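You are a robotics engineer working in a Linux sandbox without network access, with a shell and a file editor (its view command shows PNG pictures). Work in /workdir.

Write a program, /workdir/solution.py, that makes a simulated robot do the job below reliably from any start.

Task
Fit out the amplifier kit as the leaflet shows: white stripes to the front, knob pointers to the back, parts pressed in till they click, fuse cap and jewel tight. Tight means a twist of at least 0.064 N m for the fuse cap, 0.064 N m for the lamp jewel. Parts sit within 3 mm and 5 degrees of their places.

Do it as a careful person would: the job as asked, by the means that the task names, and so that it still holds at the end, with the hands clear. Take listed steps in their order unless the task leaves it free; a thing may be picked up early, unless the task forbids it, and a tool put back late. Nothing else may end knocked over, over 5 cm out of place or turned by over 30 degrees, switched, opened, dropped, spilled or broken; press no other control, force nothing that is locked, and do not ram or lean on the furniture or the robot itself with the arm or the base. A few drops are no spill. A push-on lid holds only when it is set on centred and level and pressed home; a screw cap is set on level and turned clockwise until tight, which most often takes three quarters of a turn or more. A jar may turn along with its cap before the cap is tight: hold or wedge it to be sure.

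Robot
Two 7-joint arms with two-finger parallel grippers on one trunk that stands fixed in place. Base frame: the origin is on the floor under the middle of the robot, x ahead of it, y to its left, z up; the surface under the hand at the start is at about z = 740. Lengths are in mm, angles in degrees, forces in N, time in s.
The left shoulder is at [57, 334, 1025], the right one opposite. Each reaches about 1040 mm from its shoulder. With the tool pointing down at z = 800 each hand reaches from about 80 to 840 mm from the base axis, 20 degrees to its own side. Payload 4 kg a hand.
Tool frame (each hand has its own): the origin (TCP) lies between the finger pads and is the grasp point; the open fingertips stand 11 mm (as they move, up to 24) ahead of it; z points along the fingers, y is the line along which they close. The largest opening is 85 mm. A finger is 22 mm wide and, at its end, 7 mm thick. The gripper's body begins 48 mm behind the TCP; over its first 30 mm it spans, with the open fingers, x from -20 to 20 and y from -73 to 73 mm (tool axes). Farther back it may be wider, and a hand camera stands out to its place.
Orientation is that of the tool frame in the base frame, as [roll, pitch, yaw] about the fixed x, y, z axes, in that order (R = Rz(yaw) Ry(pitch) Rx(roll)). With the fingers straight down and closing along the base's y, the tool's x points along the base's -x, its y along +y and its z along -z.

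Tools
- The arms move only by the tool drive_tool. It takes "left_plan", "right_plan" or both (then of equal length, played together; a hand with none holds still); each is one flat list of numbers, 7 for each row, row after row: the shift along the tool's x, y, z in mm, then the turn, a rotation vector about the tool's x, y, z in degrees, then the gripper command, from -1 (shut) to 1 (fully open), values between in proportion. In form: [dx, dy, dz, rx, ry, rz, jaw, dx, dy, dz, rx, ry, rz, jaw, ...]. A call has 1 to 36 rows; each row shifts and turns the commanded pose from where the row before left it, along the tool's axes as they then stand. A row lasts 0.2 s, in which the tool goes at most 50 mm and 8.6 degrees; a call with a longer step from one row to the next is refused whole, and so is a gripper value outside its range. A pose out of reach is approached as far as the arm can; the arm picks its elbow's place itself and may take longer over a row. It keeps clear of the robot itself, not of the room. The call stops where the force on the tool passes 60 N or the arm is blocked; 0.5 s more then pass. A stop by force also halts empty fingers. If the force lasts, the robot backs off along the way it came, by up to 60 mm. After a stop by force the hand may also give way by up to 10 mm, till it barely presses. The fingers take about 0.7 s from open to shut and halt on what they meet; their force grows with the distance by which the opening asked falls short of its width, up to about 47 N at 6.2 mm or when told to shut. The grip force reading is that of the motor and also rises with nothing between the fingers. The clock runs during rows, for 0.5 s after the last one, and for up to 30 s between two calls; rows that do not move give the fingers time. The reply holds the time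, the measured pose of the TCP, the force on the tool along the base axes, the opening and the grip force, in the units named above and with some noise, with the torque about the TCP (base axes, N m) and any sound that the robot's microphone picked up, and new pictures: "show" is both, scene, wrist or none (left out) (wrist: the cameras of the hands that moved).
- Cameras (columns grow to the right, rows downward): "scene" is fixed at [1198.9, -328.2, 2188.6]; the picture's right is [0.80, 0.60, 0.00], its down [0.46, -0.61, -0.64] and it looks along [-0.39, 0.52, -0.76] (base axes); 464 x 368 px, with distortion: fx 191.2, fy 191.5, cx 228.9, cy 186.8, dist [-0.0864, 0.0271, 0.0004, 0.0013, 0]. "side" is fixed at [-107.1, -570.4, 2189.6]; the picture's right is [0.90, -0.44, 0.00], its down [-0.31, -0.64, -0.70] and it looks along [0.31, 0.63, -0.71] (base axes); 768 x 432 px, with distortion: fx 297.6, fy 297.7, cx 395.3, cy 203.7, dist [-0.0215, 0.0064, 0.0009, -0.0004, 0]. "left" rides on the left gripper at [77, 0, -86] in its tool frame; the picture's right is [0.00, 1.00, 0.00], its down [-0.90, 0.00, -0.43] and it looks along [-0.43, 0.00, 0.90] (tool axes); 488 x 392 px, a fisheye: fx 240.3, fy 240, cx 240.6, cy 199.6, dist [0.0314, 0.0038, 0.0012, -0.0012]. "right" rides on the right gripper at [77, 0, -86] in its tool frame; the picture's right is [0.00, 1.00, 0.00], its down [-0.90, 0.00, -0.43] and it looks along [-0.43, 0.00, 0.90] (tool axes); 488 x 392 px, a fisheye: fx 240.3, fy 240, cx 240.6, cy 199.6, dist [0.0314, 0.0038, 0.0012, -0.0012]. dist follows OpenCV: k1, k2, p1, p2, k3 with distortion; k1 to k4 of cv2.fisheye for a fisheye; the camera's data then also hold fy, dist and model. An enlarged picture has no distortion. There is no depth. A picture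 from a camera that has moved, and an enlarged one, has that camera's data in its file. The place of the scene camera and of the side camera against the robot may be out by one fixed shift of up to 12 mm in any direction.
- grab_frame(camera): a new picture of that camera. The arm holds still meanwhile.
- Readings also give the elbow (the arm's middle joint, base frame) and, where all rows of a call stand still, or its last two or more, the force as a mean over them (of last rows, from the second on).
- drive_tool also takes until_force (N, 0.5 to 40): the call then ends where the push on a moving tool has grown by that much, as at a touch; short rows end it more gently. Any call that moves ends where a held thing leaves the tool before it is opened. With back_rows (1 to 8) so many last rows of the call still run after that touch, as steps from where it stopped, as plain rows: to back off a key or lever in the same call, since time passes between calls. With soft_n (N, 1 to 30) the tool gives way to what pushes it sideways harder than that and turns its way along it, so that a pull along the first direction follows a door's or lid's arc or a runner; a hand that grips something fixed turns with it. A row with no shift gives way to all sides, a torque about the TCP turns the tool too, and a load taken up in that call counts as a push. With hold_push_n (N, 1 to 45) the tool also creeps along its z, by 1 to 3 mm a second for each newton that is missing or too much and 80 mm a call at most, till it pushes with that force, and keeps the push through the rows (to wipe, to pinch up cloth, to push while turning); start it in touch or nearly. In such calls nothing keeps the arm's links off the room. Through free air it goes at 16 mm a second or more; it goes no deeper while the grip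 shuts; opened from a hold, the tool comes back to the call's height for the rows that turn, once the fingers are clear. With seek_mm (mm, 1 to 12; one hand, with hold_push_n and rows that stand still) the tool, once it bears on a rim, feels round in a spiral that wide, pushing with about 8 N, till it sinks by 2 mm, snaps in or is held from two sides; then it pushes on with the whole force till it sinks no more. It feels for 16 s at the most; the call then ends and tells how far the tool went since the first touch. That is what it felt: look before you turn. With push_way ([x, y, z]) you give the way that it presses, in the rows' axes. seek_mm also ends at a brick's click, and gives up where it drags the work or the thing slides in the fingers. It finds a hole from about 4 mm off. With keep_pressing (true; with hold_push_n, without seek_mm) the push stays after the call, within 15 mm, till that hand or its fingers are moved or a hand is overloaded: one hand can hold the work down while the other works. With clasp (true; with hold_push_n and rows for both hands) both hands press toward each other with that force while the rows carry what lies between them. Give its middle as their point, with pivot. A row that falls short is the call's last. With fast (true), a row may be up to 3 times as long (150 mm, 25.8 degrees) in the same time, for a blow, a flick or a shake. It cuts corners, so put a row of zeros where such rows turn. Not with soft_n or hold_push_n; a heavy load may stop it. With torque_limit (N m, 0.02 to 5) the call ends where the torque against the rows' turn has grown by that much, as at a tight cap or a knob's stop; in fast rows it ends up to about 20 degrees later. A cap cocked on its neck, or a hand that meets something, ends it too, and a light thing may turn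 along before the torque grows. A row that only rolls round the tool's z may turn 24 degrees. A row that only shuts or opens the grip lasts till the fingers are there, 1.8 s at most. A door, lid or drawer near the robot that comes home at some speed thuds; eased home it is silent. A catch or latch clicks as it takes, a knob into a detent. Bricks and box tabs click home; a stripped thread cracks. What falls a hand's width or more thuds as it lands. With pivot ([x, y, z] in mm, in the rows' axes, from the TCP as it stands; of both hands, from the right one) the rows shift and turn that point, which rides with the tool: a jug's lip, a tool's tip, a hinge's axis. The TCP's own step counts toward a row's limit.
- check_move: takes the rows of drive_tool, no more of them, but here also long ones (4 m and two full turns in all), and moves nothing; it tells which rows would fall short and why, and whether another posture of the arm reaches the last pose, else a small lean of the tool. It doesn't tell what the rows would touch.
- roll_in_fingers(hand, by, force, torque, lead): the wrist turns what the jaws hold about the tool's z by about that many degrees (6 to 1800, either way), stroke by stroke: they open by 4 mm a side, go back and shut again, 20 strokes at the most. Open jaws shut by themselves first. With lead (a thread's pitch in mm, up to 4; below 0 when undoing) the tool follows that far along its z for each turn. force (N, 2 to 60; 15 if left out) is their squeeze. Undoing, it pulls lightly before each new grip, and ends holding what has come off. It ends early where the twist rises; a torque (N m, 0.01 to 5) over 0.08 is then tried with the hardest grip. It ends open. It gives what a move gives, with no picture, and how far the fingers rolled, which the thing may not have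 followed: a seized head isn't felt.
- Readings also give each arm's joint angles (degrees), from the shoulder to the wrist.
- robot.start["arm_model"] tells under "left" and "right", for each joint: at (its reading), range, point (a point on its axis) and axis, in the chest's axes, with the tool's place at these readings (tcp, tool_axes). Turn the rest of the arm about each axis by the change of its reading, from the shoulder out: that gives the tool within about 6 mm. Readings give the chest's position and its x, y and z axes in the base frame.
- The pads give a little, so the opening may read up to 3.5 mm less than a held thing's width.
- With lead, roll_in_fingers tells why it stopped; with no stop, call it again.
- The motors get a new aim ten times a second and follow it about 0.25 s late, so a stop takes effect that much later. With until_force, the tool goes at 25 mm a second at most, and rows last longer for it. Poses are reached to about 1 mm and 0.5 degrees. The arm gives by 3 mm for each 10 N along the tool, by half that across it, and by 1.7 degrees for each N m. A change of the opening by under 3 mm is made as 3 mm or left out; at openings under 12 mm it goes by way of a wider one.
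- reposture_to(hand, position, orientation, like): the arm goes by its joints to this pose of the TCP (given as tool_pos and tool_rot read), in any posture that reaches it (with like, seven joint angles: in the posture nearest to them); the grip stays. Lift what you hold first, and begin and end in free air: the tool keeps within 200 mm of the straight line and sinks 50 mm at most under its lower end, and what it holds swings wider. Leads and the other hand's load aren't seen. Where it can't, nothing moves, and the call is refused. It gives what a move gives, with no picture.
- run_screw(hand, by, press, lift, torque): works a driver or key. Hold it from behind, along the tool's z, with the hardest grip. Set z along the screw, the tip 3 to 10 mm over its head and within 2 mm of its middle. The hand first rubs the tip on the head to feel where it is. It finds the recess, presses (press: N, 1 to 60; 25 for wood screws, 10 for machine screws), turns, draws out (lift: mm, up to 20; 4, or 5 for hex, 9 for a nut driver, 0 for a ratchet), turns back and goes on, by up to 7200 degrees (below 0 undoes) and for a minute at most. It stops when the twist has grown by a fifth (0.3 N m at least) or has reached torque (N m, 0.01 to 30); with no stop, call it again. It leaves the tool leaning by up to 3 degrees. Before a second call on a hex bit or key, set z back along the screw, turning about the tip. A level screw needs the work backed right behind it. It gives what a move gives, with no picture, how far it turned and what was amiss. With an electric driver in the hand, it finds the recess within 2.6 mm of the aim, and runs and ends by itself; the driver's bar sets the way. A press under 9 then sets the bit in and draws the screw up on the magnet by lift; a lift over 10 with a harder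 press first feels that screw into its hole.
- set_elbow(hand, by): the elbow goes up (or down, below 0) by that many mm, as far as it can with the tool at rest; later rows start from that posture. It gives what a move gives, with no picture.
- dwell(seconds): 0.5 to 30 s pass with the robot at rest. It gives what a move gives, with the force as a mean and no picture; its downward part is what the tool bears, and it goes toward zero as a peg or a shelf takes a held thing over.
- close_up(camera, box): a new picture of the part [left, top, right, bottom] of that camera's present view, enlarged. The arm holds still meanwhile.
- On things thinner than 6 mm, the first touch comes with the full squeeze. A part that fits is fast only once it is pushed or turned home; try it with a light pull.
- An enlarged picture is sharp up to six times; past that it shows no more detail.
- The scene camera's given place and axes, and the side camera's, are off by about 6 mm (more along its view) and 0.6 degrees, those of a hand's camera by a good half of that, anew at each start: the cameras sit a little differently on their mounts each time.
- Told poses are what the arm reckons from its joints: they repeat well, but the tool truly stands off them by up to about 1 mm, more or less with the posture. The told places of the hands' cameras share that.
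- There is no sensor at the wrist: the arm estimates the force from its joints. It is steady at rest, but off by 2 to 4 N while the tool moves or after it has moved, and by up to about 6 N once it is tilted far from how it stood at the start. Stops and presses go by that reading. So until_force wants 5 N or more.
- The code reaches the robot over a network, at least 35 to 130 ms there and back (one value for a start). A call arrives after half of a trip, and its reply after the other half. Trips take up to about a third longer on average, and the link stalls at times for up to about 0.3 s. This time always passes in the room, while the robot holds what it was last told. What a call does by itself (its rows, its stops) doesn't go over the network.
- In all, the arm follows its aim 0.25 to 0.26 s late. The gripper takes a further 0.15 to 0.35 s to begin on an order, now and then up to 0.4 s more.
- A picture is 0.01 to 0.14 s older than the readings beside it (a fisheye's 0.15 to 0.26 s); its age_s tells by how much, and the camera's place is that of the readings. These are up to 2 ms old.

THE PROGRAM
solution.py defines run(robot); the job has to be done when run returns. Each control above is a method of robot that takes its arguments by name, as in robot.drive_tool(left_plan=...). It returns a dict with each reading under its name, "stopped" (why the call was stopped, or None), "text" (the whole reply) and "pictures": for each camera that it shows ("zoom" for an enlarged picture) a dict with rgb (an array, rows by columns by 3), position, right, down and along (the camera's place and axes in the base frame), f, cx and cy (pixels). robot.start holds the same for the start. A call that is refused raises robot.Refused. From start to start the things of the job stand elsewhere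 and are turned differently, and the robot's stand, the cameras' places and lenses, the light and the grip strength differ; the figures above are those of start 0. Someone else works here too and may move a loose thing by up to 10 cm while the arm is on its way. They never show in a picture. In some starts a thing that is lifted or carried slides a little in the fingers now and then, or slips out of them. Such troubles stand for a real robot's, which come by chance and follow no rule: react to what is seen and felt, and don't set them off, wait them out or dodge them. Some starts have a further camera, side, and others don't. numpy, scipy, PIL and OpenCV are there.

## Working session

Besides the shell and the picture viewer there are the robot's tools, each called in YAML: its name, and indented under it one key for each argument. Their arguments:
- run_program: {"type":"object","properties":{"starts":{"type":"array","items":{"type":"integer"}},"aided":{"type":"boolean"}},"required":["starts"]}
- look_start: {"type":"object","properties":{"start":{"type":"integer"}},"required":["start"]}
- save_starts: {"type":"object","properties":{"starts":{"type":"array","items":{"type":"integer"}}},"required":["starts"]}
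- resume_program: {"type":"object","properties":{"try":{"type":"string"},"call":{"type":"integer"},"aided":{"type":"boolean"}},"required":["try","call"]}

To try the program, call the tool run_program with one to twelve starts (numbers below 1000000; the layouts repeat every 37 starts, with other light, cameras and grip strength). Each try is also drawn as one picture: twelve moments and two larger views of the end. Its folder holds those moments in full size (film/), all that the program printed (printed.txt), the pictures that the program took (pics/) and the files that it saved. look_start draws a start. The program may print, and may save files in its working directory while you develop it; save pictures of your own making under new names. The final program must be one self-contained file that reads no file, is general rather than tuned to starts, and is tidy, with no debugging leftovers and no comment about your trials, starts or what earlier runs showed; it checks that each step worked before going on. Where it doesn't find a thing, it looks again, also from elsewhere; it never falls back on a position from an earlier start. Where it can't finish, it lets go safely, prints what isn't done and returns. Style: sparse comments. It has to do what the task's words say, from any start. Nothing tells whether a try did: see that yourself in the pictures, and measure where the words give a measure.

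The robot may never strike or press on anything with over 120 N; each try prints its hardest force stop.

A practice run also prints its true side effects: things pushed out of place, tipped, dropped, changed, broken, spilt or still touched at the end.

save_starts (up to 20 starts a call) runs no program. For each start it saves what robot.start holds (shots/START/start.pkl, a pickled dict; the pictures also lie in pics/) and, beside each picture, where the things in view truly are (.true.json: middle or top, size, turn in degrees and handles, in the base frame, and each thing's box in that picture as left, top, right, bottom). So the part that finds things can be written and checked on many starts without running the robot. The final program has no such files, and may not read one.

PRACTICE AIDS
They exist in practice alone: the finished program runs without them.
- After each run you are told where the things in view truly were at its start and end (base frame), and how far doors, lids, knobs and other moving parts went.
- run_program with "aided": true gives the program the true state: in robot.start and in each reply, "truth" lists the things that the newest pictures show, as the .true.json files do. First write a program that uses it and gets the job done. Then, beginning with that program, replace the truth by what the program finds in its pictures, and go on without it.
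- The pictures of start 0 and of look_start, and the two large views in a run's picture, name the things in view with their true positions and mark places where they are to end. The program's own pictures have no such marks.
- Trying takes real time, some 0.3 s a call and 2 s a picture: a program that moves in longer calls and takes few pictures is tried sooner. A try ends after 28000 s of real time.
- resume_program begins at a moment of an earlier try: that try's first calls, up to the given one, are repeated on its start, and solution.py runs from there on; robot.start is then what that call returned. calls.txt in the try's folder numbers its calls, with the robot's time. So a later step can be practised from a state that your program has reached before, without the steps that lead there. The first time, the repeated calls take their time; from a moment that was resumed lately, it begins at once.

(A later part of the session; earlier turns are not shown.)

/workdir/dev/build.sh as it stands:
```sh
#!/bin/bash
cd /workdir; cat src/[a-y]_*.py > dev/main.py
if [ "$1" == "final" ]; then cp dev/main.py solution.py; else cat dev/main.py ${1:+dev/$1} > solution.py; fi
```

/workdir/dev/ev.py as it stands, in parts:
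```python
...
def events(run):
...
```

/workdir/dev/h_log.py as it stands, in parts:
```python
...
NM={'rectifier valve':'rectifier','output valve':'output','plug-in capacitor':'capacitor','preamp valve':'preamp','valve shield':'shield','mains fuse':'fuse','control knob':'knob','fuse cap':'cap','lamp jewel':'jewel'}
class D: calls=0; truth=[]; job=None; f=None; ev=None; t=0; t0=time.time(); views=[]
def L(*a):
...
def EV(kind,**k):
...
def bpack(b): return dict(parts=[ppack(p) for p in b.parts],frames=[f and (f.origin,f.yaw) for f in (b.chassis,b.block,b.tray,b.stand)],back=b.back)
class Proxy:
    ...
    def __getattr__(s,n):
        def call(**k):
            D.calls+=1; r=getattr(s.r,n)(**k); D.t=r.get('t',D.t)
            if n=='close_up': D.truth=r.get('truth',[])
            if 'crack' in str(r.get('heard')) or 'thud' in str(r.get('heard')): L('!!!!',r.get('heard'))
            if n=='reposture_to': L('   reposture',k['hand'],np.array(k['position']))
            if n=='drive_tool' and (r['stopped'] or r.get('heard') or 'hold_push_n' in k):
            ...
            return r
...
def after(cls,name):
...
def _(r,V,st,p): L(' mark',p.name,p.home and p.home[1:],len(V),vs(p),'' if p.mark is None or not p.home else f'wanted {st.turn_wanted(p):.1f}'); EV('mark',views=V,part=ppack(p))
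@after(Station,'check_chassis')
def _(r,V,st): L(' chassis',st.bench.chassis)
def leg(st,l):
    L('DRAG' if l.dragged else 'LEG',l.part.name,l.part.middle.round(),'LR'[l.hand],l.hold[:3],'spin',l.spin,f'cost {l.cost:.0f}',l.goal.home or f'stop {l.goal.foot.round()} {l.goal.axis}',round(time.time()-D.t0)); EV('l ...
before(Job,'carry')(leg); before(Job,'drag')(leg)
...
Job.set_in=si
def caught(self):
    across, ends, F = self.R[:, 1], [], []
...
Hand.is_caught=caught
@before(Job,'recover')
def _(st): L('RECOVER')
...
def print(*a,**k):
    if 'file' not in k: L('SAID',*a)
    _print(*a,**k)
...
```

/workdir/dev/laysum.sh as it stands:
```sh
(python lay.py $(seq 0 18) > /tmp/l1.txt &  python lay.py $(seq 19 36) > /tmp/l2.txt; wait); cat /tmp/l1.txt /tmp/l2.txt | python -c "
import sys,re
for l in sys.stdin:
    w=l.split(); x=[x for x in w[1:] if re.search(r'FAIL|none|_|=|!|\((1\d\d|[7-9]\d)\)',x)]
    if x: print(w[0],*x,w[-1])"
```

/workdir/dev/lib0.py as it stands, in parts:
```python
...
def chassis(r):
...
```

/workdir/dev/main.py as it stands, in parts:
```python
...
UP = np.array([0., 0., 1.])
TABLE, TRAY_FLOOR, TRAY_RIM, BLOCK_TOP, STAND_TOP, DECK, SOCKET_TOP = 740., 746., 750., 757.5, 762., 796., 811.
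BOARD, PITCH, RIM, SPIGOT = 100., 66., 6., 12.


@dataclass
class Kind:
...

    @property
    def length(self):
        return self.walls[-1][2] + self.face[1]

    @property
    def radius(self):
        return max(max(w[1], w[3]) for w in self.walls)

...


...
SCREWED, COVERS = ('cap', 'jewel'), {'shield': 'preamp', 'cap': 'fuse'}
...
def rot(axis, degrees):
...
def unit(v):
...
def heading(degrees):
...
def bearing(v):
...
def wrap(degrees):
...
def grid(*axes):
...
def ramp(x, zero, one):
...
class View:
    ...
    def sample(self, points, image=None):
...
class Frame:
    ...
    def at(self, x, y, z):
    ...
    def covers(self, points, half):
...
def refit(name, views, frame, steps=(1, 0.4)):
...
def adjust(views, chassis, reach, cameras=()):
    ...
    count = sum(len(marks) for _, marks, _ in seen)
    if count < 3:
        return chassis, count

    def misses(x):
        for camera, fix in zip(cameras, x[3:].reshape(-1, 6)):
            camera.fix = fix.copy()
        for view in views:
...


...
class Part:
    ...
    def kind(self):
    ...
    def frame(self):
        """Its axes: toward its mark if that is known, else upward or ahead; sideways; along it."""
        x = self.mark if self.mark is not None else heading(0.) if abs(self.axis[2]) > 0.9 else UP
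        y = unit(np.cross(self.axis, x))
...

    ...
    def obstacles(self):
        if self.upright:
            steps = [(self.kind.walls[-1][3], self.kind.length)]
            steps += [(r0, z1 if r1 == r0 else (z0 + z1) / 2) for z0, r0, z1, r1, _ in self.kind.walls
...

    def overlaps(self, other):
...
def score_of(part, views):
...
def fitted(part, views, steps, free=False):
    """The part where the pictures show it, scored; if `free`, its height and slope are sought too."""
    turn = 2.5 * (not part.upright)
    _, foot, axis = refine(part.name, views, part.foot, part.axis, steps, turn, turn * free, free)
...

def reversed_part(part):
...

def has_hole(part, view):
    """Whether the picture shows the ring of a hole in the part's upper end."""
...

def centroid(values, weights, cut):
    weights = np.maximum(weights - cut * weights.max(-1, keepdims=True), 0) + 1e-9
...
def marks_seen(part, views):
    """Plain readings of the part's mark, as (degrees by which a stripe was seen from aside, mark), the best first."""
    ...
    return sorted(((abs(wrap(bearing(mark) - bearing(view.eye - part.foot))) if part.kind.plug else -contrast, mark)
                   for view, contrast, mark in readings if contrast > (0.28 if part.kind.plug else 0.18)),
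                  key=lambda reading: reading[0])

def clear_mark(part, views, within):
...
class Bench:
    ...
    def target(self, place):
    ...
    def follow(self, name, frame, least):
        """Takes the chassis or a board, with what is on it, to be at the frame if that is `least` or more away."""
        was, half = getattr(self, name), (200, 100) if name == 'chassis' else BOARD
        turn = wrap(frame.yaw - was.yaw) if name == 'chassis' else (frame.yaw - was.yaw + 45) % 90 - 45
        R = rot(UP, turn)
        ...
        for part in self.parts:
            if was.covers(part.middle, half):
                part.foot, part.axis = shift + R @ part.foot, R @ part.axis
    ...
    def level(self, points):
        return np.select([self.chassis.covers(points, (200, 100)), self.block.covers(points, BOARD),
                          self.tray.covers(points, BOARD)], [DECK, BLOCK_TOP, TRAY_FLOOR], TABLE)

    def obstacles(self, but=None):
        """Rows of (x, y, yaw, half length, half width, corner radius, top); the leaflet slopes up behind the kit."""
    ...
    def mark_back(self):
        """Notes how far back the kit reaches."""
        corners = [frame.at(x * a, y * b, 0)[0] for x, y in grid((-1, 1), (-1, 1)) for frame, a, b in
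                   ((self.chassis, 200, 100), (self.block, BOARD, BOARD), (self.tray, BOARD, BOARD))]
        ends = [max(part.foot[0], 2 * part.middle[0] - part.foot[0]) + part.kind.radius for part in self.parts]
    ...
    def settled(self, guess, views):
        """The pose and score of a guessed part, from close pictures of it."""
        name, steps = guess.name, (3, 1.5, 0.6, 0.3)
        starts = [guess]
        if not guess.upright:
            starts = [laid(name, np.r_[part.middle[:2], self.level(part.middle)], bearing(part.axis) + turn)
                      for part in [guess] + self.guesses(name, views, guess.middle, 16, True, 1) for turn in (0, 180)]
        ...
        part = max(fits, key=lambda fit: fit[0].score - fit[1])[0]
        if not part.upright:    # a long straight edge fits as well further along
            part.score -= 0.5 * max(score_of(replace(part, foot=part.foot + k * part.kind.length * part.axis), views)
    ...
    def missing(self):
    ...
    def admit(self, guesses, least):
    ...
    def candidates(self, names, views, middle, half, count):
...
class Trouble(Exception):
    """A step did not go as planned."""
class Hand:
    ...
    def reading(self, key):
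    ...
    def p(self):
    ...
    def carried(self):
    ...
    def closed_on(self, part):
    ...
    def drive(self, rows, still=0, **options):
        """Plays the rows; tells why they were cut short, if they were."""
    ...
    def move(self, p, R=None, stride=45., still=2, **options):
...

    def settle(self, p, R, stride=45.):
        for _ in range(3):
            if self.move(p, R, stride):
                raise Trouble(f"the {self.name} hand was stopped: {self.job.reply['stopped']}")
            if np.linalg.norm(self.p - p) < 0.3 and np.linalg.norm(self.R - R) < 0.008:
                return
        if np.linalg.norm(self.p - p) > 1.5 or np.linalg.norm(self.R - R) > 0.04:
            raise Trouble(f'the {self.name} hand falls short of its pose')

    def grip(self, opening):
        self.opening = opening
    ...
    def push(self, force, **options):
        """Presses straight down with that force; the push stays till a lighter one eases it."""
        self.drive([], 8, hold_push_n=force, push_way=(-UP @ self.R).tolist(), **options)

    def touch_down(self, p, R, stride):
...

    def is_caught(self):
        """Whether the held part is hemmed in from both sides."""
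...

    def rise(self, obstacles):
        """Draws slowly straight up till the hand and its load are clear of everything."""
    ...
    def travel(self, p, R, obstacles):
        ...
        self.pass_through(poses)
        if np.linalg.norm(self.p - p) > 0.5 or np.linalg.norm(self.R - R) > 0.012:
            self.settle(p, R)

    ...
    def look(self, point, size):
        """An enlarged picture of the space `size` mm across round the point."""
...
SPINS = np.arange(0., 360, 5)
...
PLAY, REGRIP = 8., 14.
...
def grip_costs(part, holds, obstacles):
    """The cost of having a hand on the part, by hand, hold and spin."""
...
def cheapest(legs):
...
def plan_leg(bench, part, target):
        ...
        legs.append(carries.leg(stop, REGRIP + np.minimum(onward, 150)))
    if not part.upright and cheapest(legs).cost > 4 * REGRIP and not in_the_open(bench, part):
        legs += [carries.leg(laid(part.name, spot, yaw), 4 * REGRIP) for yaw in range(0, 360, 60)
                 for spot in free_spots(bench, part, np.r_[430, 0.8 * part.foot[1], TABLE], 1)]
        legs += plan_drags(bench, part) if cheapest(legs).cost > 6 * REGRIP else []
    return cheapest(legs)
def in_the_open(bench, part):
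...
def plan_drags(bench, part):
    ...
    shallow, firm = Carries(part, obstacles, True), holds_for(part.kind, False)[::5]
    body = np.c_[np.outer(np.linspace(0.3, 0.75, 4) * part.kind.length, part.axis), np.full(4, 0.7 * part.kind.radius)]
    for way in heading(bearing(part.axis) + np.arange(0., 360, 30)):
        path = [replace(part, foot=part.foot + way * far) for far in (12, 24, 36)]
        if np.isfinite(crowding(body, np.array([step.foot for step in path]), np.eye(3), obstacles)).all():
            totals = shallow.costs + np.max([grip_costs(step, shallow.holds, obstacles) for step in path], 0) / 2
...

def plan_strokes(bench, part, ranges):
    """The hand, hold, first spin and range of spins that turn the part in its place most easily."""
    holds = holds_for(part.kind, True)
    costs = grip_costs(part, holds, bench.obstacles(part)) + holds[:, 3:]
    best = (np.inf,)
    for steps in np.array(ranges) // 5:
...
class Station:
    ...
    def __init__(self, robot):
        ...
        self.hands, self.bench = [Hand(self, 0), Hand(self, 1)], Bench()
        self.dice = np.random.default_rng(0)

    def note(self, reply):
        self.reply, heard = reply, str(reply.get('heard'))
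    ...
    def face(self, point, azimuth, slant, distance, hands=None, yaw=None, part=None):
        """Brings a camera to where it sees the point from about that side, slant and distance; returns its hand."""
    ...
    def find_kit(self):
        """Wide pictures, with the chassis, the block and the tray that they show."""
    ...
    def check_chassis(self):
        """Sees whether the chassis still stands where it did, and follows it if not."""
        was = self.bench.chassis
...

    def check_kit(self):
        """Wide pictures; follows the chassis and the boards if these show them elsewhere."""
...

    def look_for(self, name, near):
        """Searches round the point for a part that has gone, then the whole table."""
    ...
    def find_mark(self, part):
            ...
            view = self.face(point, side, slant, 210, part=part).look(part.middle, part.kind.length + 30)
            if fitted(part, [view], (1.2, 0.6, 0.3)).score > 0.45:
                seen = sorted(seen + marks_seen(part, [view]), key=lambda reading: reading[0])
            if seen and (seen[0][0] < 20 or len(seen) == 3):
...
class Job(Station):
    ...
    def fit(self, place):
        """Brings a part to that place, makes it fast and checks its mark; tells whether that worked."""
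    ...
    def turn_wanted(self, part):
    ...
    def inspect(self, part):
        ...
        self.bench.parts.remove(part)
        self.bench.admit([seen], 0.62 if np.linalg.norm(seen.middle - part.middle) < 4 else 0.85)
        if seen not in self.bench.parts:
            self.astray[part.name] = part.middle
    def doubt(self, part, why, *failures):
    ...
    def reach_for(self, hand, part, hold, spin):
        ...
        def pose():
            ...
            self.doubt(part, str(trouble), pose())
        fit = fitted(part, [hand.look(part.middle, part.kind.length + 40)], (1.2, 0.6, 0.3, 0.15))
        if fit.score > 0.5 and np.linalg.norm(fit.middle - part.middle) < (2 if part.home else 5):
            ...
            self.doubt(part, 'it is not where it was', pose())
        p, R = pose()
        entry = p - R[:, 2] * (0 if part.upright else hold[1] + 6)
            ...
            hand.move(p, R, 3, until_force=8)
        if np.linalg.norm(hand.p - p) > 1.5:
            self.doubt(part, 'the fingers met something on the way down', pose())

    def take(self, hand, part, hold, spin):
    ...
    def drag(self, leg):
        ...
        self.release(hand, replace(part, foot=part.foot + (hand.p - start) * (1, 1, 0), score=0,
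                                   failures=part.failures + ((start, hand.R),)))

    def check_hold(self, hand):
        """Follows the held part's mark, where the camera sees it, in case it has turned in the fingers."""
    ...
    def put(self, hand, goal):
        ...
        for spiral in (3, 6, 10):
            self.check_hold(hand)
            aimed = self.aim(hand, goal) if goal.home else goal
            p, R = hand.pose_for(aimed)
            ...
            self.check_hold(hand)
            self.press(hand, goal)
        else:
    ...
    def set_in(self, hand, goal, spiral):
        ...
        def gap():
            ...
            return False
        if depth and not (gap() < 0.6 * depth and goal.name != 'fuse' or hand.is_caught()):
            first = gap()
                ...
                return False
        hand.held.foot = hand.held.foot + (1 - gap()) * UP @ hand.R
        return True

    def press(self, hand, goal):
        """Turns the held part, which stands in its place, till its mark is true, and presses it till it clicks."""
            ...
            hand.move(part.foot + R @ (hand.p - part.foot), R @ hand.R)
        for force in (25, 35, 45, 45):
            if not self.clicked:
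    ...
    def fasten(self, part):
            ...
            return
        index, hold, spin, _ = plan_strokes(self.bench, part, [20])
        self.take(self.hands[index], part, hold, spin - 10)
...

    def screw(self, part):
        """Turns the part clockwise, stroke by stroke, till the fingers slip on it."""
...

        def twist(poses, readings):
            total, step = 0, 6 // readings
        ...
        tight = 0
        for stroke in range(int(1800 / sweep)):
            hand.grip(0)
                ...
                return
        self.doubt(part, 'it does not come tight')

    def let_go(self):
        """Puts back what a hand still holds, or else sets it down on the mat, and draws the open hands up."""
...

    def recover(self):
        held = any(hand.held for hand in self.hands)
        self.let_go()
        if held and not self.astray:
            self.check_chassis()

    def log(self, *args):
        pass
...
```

```bash
cd /workdir && cp -r src /tmp/src_030 && cat > /tmp/ed.py <<'E'
import re,sys
def sub(f,a,b,n=1):
    s=open('/workdir/src/'+f).read()
    assert s.count(a)==n,(f,a[:60],s.count(a))
    open('/workdir/src/'+f,'w').write(s.replace(a,b))
def between(f,a,b,new):
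    s=open('/workdir/src/'+f).read()
    assert s.count(a)==1,(f,a,s.count(a))
    i=s.index(a); j=s.index(b,i+1)
    open('/workdir/src/'+f,'w').write(s[:i]+new+s[j:])
E
cat > /tmp/e1.py <<'E'
from ed import *
c,d,e,f,g='c_find.py','d_arm.py','e_plan.py','f_eyes.py','g_job.py'
# ---- c_find
sub(c,'''    @property
    def middle(self):''','''    @property
    def lying(self):
        return abs(self.axis[2]) < 0.9

    @property
    def middle(self):''')
sub(c,"heading(0.) if abs(self.axis[2]) > 0.9 else UP","UP if self.lying else heading(0.)")
sub(c,'''        if self.upright:
            steps = [(self.kind.walls[-1][3]''','''        if not self.upright and not self.lying:
            return reversed_part(self).obstacles()
        if self.upright:
            steps = [(self.kind.walls[-1][3]''')
sub(c,"turn = 2.5 * (not part.upright)","turn = 2.5 * part.lying")
between(c,"def has_hole(","def centroid(",'''def looks_like_top(part, view):
    """Above 0 if the part's upper end looks like a top: the shield's is a light plate with a hole, the cap's plain."""
    circle, logs = heading(np.arange(0., 360, 10)), view.logs(12)
    shifts = grid([0], np.arange(-2, 2.1, 0.5), np.arange(-4, 4.1, 0.25))
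    inner, outer, plate = (view.sample(part.top + (shifts[:, None] + radius * circle) @ part.frame.T, logs)
                           for radius in (7, 9, 12.5))
    ring = np.percentile(np.linalg.norm(outer - inner, axis=-1), 25, axis=1).max()
    if part.name == 'cap':
        return 0.22 - ring
    return max(ring - 0.15, 0) + np.median(plate.mean(-1)) - np.median(logs.mean(-1)) + 0.4


''')
sub(c,'''                   for view, contrast, mark in readings if contrast > (0.28 if part.kind.plug else 0.18)),
                  key=lambda reading: reading[0])''','''                   for view, contrast, mark in readings if contrast > 0.28), key=lambda reading: reading[0])''')
sub(c,'''        starts = [guess]
        if not guess.upright:
''','''        starts = [guess if guess.upright else reversed_part(guess)]
        if guess.lying:
''')
sub(c,"if not part.upright:    # a long straight","if part.lying:    # a long straight")
sub(c,'''        was, half = getattr(self, name), (200, 100) if name == 'chassis' else BOARD
''','''        was = getattr(self, name)
''')
sub(c,"if was.covers(part.middle, half):","if was.covers(part.middle, HALVES[name]):")
sub('a_base.py',"BOARD, PITCH, RIM, SPIGOT = 100., 66., 6., 12.\n","BOARD, PITCH, RIM, SPIGOT = 100., 66., 6., 12.\nHALVES = dict(chassis=np.array([200., 100.]), block=BOARD, tray=BOARD)\n")
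sub(c,'''        return np.select([self.chassis.covers(points, (200, 100)), self.block.covers(points, BOARD),
                          self.tray.covers(points, BOARD)], [DECK, BLOCK_TOP, TRAY_FLOOR], TABLE)''','''        return np.select([getattr(self, name).covers(points, half) for name, half in HALVES.items()],
                         [DECK, BLOCK_TOP, TRAY_FLOOR], TABLE)''')
sub(c,'''        corners = [frame.at(x * a, y * b, 0)[0] for x, y in grid((-1, 1), (-1, 1)) for frame, a, b in
                   ((self.chassis, 200, 100), (self.block, BOARD, BOARD), (self.tray, BOARD, BOARD))]''','''        corners = [getattr(self, name).at(*corner, 0)[0]
                   for name, half in HALVES.items() for corner in half * grid((-1, 1), (-1, 1))]''')
# ---- d_arm
between(d,"    def settle(","    def grip(",'''    def is_at(self, p, R, within):
        return np.linalg.norm(self.p - p) < within and np.linalg.norm(self.R - R) < 0.018 * within

    def settle(self, p, R, stride=45.):
        for _ in range(2):
            if self.move(p, R, stride):
                raise Trouble(f"the {self.name} hand was stopped: {self.job.reply['stopped']}")
            if self.is_at(p, R, 1.2):
                return
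        if not self.is_at(p, R, 3):
            raise Trouble(f'the {self.name} hand falls short of its pose')

''')
sub(d,"        self.drive([], 8, hold_push_n=force, push_way=(-UP @ self.R).tolist(), **options)\n",'''        return self.drive([], 8, hold_push_n=force, push_way=(-UP @ self.R).tolist(), **options)

    def seek(self, spiral):
        """Feels round under a light push; tells whether the held part sank or is held from two sides."""
        found = self.push(10, seek_mm=spiral)
        self.push(4)
        return 'two sides' in str(found) or self.job.clicked
''')
between(d,"    def is_caught(","    def rise(","")
sub(d,"        if np.linalg.norm(self.p - p) > 0.5 or np.linalg.norm(self.R - R) > 0.012:\n","        if not self.is_at(p, R, 2):\n")
# ---- e_plan
sub(e,'''    if not part.upright and cheapest(legs).cost > 4 * REGRIP and not in_the_open(bench, part):
''','''    if not part.upright and cheapest(legs).cost > 4 * REGRIP and not (part.lying and in_the_open(bench, part)):
''')
sub(e,"if cheapest(legs).cost > 6 * REGRIP else []","if part.lying and cheapest(legs).cost > 6 * REGRIP else []")
sub(e,"    body = np.c_[np.outer(np.linspace(0.3, 0.75, 4) * part.kind.length, part.axis), np.full(4, 0.7 * part.kind.radius)]\n",
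"""    body = np.c_[np.outer(np.linspace(0.1, 0.9, 6) * part.kind.length, part.axis), np.full(6, 0.85 * part.kind.radius)]
    walls = [row for row in obstacles if row[6] > bench.level(part.middle)]
""")
sub(e,"np.eye(3), obstacles)).all():","np.eye(3), walls)).all():")
# ---- f_eyes
sub(f,"        self.dice = np.random.default_rng(0)\n","        self.dice = np.random.default_rng(0)\n        self.dismissed = []         # guesses that a close look did not bear out\n")
between(f,"    def check_kit(","    def look_for(",'''    def check_board(self, name):
        """The same for the block or the tray."""
        middle = getattr(self.bench, name).at(0, 0, 770)
        views = [self.face(middle, side, 22, 280).look(middle, 300) for side in (140, 220)]
        score, frame = refit(name, views, getattr(self.bench, name), (4, 2, 1, 0.4))
        if score > 0.45:
            self.bench.follow(name, frame, 2.5)
        return score > 0.45

    def check_near(self, point):
        """Checks whatever could have been pushed by work at the point."""
        for name, half in HALVES.items():
            if getattr(self.bench, name).covers(point, half + 60):
                if not (self.check_chassis() if name == 'chassis' else self.check_board(name)):
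                    self.check_kit()

    def check_kit(self):
        """Wide pictures; follows the chassis and the boards if these show them elsewhere."""
        views, *frames = self.find_kit()
        for name, frame in zip(HALVES, frames):
            if self.bench.follow(name, frame, 15):
                self.check_chassis() if name == 'chassis' else self.check_board(name)
        return views

    def search(self, views, middle=np.array([600., 0., 0.]), half=(288, 608)):
        """Takes a close look at whatever in the pictures resembles a missing part; returns all that it made of them."""
        def alike(guess, others):
            return sum(other.name == guess.name and guess.overlaps(other) for other in others)
        bench, tried, found = self.bench, [], []
        guesses = [replace(guess, score=guess.score - 0.35 * alike(guess, self.dismissed))
                   for guess in bench.candidates(bench.missing(), views, middle, half, 6)]
        for guess in sorted(guesses, key=lambda guess: -guess.score):
            known = any(map(guess.overlaps, bench.parts)) or alike(guess, tried)
            if guess.name in bench.missing() and guess.score > 0.33 and not known and len(tried) < 12:
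                tried.append(guess)
                with suppress(Trouble):
                    found.append(self.examine(guess))
                    bench.admit(found[-1:], 0.85)
                    self.dismissed += [guess] * int(found[-1].score < 0.5)
        bench.mark_back()
        return found

    def examine(self, guess):
        """The part's pose and score from two close pictures."""
        middle, sides = guess.middle, (140, 220)
        if guess.lying:
            sides = sorted(bearing(guess.axis) + np.array([25, 155, 205, 335]), key=lambda side: heading(side)[0])[:2]
        views = [self.face(middle, side, 32, 230, part=guess).look(middle, guess.kind.length + 60) for side in sides]
        part = self.bench.settled(guess, views)
        if part.name in COVERS and part.score > 0.5 and not guess.home:
            return self.right_way_round(part, views)
        if part.upright and part.kind.keyed:
            part.mark = clear_mark(part, views, 25)
        return part

    def right_way_round(self, part, views):
        """Turns the pose of a shield or the cap to agree with how its two ends look."""
        def facing(end, view):
            return unit(view.eye - end.top) @ end.axis
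        votes, other = [], reversed_part(part)
        for end in (part, other):
            if end.axis[2] > -0.5 and max(facing(end, view) for view in views) < 0.5:
                with suppress(Trouble):
                    views = views + [self.face(end.top, bearing(end.axis), 48, 200, part=part).look(end.top, 90)]
            view = max(views, key=lambda view: facing(end, view))
            votes.append(ramp(facing(end, view), 0.2, 0.5) * looks_like_top(end, view))
        return part if votes[0] >= votes[1] else replace(other, score=max(part.score, score_of(other, views[:2])))

''')
sub(f,'''        if count < 3:
            self.check_kit()
        elif self.bench.follow('chassis', chassis, 2.5):
            for hand in self.hands:
                hand.misses = []
''','''        if count >= 3 and self.bench.follow('chassis', chassis, 2.5):
            for hand in self.hands:
                hand.misses = []
        return count >= 3
''')
sub(f,'''"""Sees whether the chassis still stands where it did, and follows it if not."""''','''"""Follows the chassis if it has shifted a little; tells whether it was seen."""''')
sub(f,'''            if fitted(part, [view], (1.2, 0.6, 0.3)).score > 0.45:
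                seen = sorted(seen + marks_seen(part, [view]), key=lambda reading: reading[0])''','''            fit = fitted(part, [view], (0.8, 0.4, 0.2))
            if fit.score > 0.42:
                seen = sorted(seen + marks_seen(fit, [view]), key=lambda reading: reading[0])''')
# ---- g_job
sub(g,"        self.bench.admit([seen], 0.62 if np.linalg.norm(seen.middle - part.middle) < 4 else 0.85)\n",
"        self.bench.admit([seen], 0.85 if np.linalg.norm(seen.middle - part.middle) > 5 else 0.42 if part.home else 0.55)\n")
between(g,"        fit = fitted(part, [hand.look(","        p, R = pose()",'''        fit = fitted(part, [hand.look(part.middle, part.kind.length + 40)], (0.5, 0.25))
        if fit.score > 0.42:
            part.foot, part.axis = (part.foot + fit.foot) / 2, unit(part.axis + fit.axis)
        elif not part.home:
            self.doubt(part, 'it is not where it was', pose())
''')
sub(g,"        if np.linalg.norm(hand.p - p) > 1.5:\n","        if np.linalg.norm(hand.p - p) > 3:\n")
sub(g,'''                                   failures=part.failures + ((start, hand.R),)))
''','''                                   failures=part.failures + ((start, hand.R),)))
        self.check_near(part.middle)
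''')
between(g,"        if depth and not (gap()","        hand.held.foot = hand.held.foot +",'''        for _ in range(3):
            before = gap()
            if not depth or before < 0.6 * depth and goal.name != 'fuse':    # the fuse is as low beside its holder
                break
            if not hand.seek(spiral):
                return False
            if before - gap() < 2:
                break
''')
between(g,"    def press(","        for force in (25",'''    def twist(self, hand, degrees):
        foot, R = hand.carried.foot, rot(UP, degrees)
        hand.move(foot + R @ (hand.p - foot), R @ hand.R)

    def press(self, hand, goal):
        """Turns the held part, which stands in its place, till its mark is true, and presses it till it clicks."""
        self.check_hold(hand)
        if abs(self.turn_wanted(hand.carried)) > 1:
            self.twist(hand, self.turn_wanted(hand.carried))
''')
sub(g,'''            self.check_hold(hand)
            self.press(hand, goal)''','''            self.press(hand, goal)''')
between(g,"        index, hold, spin, _ = plan_strokes(self.bench, part, [20])","    def screw(",'''        index, hold, spin, _ = plan_strokes(self.bench, part, [30], facing=True)
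        hand, wanted = self.hands[index], self.turn_wanted(part)
        self.take(hand, part, hold, spin - 15)
        self.clicked = part.fast
        if part.fast:    # a small twist only springs back
            self.twist(hand, wanted + np.copysign(9, wanted))
        self.press(hand, self.bench.target(part.home))

''')
sub(g,"        def twist(poses, readings):","        def stroke(poses, readings):")
between(g,"        for stroke in range(int(1800","        self.doubt(part, 'it does not come tight')",'''        for _ in range(int(2200 / sweep)):
            hand.grip(0)
            if not hand.closed_on(part):
                self.doubt(part, f'the fingers closed to {hand.width} mm')
            readings = 6 if tight else 2
            torque = stroke(poses, readings)
            hand.grip(part.kind.width + PLAY)
            torque -= stroke(poses[::-1], readings)
            self.log('stroke', part.name, _ * sweep, sweep, hold[0], readings, round(torque, 2))
            tight = tight + 1 if torque > 0.15 else 0
            if tight == 3:
                part.fast = True
                return
''')
between(g,"    def recover(","    def log(",'''    def recover(self):
        points = [hand.p for hand in self.hands if hand.p[2] < 940]
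        self.let_go()
        for point in points:
            self.check_near(point)

''')
sub(e,"def plan_strokes(bench, part, ranges):","def plan_strokes(bench, part, ranges, facing=False):")
sub(e,'''    costs = grip_costs(part, holds, bench.obstacles(part)) + holds[:, 3:]
    best = (np.inf,)''','''    costs = grip_costs(part, holds, bench.obstacles(part)) + holds[:, 3:] + facing * ramp(abs(wrap(SPINS)), 15, 60) * 8
    best = (np.inf,)''')
E
cd /tmp && python e1.py && cd /workdir && python - <<'E'
s=open('dev/h_log.py').read()
i=s.index('def caught(self):'); j=s.index("@before(Job,'recover')")
s=s[:i]+s[j:]
s=s.replace("""            D.calls+=1; r=getattr""","""            if time.time()-D.t0>D.limit or D.said>D.most: raise SystemExit('watchdog')
            D.calls+=1; r=getattr""").replace("class D: calls=0;","class D: limit=4500; said=0; most=10; calls=0;")
s=s.replace("    if 'file' not in k: L('SAID',*a)","    if 'file' not in k: L('SAID',*a); D.said+=1")
s=s.replace("@after(Station,'check_chassis')\ndef _(r,V,st): L(' chassis',st.bench.chassis)","@after(Station,'check_chassis')\ndef _(r,V,st): L(' chassis',r,st.bench.chassis)\n@after(Station,'check_board')\ndef _(r,V,st,n): L(' board',n,r,getattr(st.bench,n)); EV('board',views=V,name=n,**bpack(st.bench))")
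open('dev/h_log.py','w').write(s)
E
dev/build.sh h_log.py && awk 'length>120{print FILENAME": "FNR}' src/*.py; python -m pyflakes dev/main.py 2>&1 | head; cat dev/lay.py | head -60
```

```text
python3.13: No module named pyflakes
from main import *
from truth import truth
from tr import NM
import pickle,os
def layout(s):
    T=truth(s); b=Bench(); c=[t for t in T if 'chassis' in t['name']][0]; b.chassis=Frame(np.array(c['centre'][:2]+[0.]),c['yaw'])
    for t in T:
        if t['name'] not in NM: continue
        n=NM[t['name']]; k=KINDS[n]; c=np.array(t['centre'])
        if t['tilt']>30:
            ax=heading(t['yaw']+(LY-90 if n=='shield' else LY)); b.parts.append(Part(n,np.r_[c[:2],(746 if c[2]>760 else 740)+k.radius]-ax*k.length/2,ax))
        else: b.parts.append(Part(n,np.r_[c[:2],t['foot_top_z'][0]+0.4*k.plug],UP,heading(t['yaw']-90.)))
    P=np.array([p.foot[:2] for p in b.parts if p.kind.plug and p.upright and p.foot[2]>744]); best=(1e9,)
    H=PITCH*grid((-1,0,1),(-1,0,1))
    for yaw in np.arange(-15,15,0.5):
        G=H@rot(UP,yaw)[:2,:2].T
        for g in G:
            o=P[0]-g; d=np.linalg.norm(P[:,None]-(o+G),axis=-1).min(1).sum(); best=min(best,(d,yaw,*o))
    b.block=Frame(np.r_[best[2:],0],best[1])
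    L=np.array([(-66,66),(2,70),(12,28),(2,-16),(-33,20),(66,66),(66,0),(66,-66),(0,-66)],float); P=np.array([p.foot[:2] for p in b.parts if not p.kind.plug and p.upright]); best=(1e9,)
    for yaw in np.arange(-15,15,0.5):
        G=L@rot(UP,yaw)[:2,:2].T
        for g in G:
            for q in P:
                o=q-g; d=np.minimum(np.linalg.norm(P[:,None]-(o+G),axis=-1).min(1),10).sum(); best=min(best,(d,yaw,*o))
    b.tray=Frame(np.r_[best[2:],0],best[1]); b.stand=Frame(b.tray.at(-66,66,0),b.tray.yaw)
    for n,xy,a in (('fuse',L[0],0),('knob',L[1],-65),('knob',L[2],-130),('knob',L[3],-20),('knob',L[4],-100),('cap',(-66,-22),0),('jewel',(-64,-68),0)):
        p=Part(n,b.tray.at(*xy,746),UP,heading(a-90.))
        if n in b.missing() and not any(map(p.overlaps,b.parts)): b.parts.append(p)
    b.mark_back(); b.back=max([b.back]+[max(p.foot[0],(p.foot+p.axis*p.kind.length)[0])+p.kind.radius+5 for p in b.parts])
    return b
LY=int(os.environ.get('LY',90))
def simulate(s):
    b=layout(s); out=[]
    for step in STEPS:
        for n,x,y in step:
            tg=Part(n,b.chassis.at(x,y,KINDS[n].seat),UP,heading(b.chassis.yaw-90.),home=(n,x,y)); txt=n[:2]+':'
            for i in range(8):
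                c=[p for p in b.parts if p.name==n and not p.home]
                if not c: txt+='none'; break
                c=[p for p in c if p.upright] or c
                leg,p=min(((plan_leg(b,p,tg),p) for p in c),key=lambda x:x[0].cost)
                if leg.cost>200:
                    l2=plan_room(b,p)
                    if l2.part: leg=l2; p=leg.part; txt+='!'+p.name[:2]
                if not np.isfinite(leg.cost): txt+='FAIL'; b.parts.remove(p); break
                txt+=f"{'LR'[leg.hand]}{leg.hold[0]:.0f}{'' if p.upright else f'/{leg.hold[1]:.0f}'}{'' if leg.goal.home else '>' if leg.goal.upright else '=' if leg.dragged else '_'}"+(f"({leg.cost:.0f})" if leg.cost>(25 if leg.goal.home else 60) else '')
                b.parts[b.parts.index(p)]=leg.goal
                if leg.goal.home:
                    if n in('cap','jewel'):
                        try: h,hold,sp,rg=plan_strokes(b,leg.goal,(20,30,45,60,90,120)); txt+=f"~{'LR'[h]}{hold[0]:.0f}/{rg:.0f}"
                        except Trouble: txt+='~FAIL'
                    break
            out.append(txt)
    return ' '.join(out)
if __name__=='__main__':
    import sys,time
    for s in map(int,sys.argv[1:]): t=time.time(); print(s,simulate(s),f'{time.time()-t:.0f}s',flush=True)
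```

```bash
cd /workdir && sed -i 's/points = \[hand.p for hand in self.hands if hand.p\[2\] < 940\]/points = [hand.p for hand in self.hands if hand.held or hand.p[2] < 940]/' src/g_job.py && dev/build.sh h_log.py && cd dev && cat > t31.py <<'E'
from ev import *
for run in ('030_start4','030_start7','030_start22','026_start3','026_start22','026_start23','030_start30'):
    n=0
    for e in events(run):
        if e['kind']!='examine' or e['part'][0] not in COVERS or e['score']<0.53: continue
        p=Part(*e['part'][:3]); V=views(e); n+=1
        if n>4: break
        out=[]
        for end in (p,reversed_part(p)):
            v=max(V,key=lambda v:unit(v.eye-end.top)@end.axis); f=unit(v.eye-end.top)@end.axis
            out+=[f'f {f:.2f} top {looks_like_top(end,v):.2f} sc {score_of(end,V[:2]):.2f} |']
        print(run,e['call'],p.name,p.axis.round(1),*out)
E
python t31.py; time bash laysum.sh
```

```text
030_start4 174 shield [ 0.1 -1.  -0. ] f 0.30 top -0.57 sc 1.22 | f 0.63 top 0.36 sc 1.25 |
030_start4 761 shield [0. 0. 1.] f 0.84 top -0.26 sc 0.55 | f -0.89 top 0.21 sc 0.39 |
030_start4 786 shield [0. 0. 1.] f 0.85 top -0.37 sc 0.54 | f -0.91 top 0.36 sc 0.40 |
030_start4 868 shield [-0. -0. -1.] f -0.89 top 0.18 sc 0.49 | f 0.87 top -0.21 sc 0.68 |
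030_start7 150 shield [-0.9 -0.5  0. ] f 0.71 top 0.98 sc 1.45 | f -0.61 top 0.75 sc 1.03 |
030_start7 865 shield [0. 0. 1.] f 0.80 top 2.28 sc 1.27 | f -0.88 top 0.22 sc 0.46 |
030_start22 156 cap [ 0.4 -0.9 -0. ] f 0.41 top 0.13 sc 1.55 | f 0.39 top -0.65 sc 1.58 |
030_start22 848 cap [0. 0. 1.] f 0.87 top 0.17 sc 1.64 | f -0.87 top 0.09 sc 1.64 |
026_start3 159 cap [0.2 1.  0. ] f 0.35 top -0.51 sc 1.64 | f 0.40 top 0.12 sc 1.61 |
026_start3 833 cap [0. 0. 1.] f 0.87 top -1.73 sc 1.82 | f -0.88 top 0.13 sc 1.82 |
026_start22 159 cap [-0.4  0.9  0. ] f 0.37 top -0.69 sc 1.54 | f 0.40 top 0.14 sc 1.51 |
026_start22 798 cap [-0.4  0.9  0. ] f 0.43 top -0.77 sc 1.61 | f 0.37 top 0.14 sc 1.58 |
026_start22 831 cap [-0.4  0.9  0. ] f 0.36 top -0.83 sc 1.69 | f 0.39 top 0.13 sc 1.65 |
026_start22 866 cap [-0.4  0.9  0. ] f 0.41 top -0.88 sc 1.71 | f 0.42 top 0.13 sc 1.69 |
026_start23 756 cap [0.4 0.9 0. ] f 0.41 top -0.81 sc 1.77 | f 0.42 top 0.11 sc 1.69 |
026_start23 1588 cap [-0.8  0.6  0. ] f 0.42 top 0.15 sc 1.71 | f -0.51 top 0.15 sc 1.71 |
030_start30 722 shield [0. 0. 1.] f 0.82 top 1.94 sc 1.53 | f -0.90 top 0.10 sc 0.42 |
2 ca:L-96/7_L66/5>L4 10s
4 ou:L-102/8_R-72/8>L12 15s
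6 ou:L90/-3=(165)L-90/0=(63)L-72/8>L0 pr:R-90/-2=(66)L-72/4>L0 19s
7 pr:L-96/-2=(67)L-72/4>L0 sh:R108/6_(74)L60/8>R0 21s
13 pr:R90/0=(64)R90/7_L-72/4>R0 30s
14 pr:R-102/0=(66)L-72/4>L0 pr:L-120/-2=(67)L-72/4>L0 33s
15 je:R0>(98)L-8(33)~L-12/60 15s
17 pr:L-96/-2=(68)L-72/4>L0 16s
18 pr:L-96/-2=(67)L-72/4>L0 pr:L96/-2=(68)L-72/4>L0 24s
19 pr:L90/0=(64)L-72/4>L16 13s
20 pr:L90/-2=(66)L-72/4>R-16 je:R0>(106)L-20(40)~L-20/20 25s
21 pr:L-90/0=(64)L-72/4>L0 19s
23 ou:L-114/8_(64)R-60/8>L4 9s
25 ou:L90/-3=(70)L-72/6>L24 16s
27 ou:L-96/6_(64)L-72/8>L0 14s
29 pr:R-108/-2=(68)L-72/4>L0 15s
31 pr:L-90/-4=(70)L-72/4>L0 15s
35 ca:L-90/10_L-72/7>L28 pr:L-78/0=(66)L-72/4>L20 15s
36 ou:L-108/6_(69)R-48/6>L4 9s
real	4m36.743s
user	8m16.171s
sys	0m0.989s
```

```bash
cd /workdir
dev/build.sh h_log.py && python -c "import ast;ast.parse(open('solution.py').read())"
```

```text
(no output)
```

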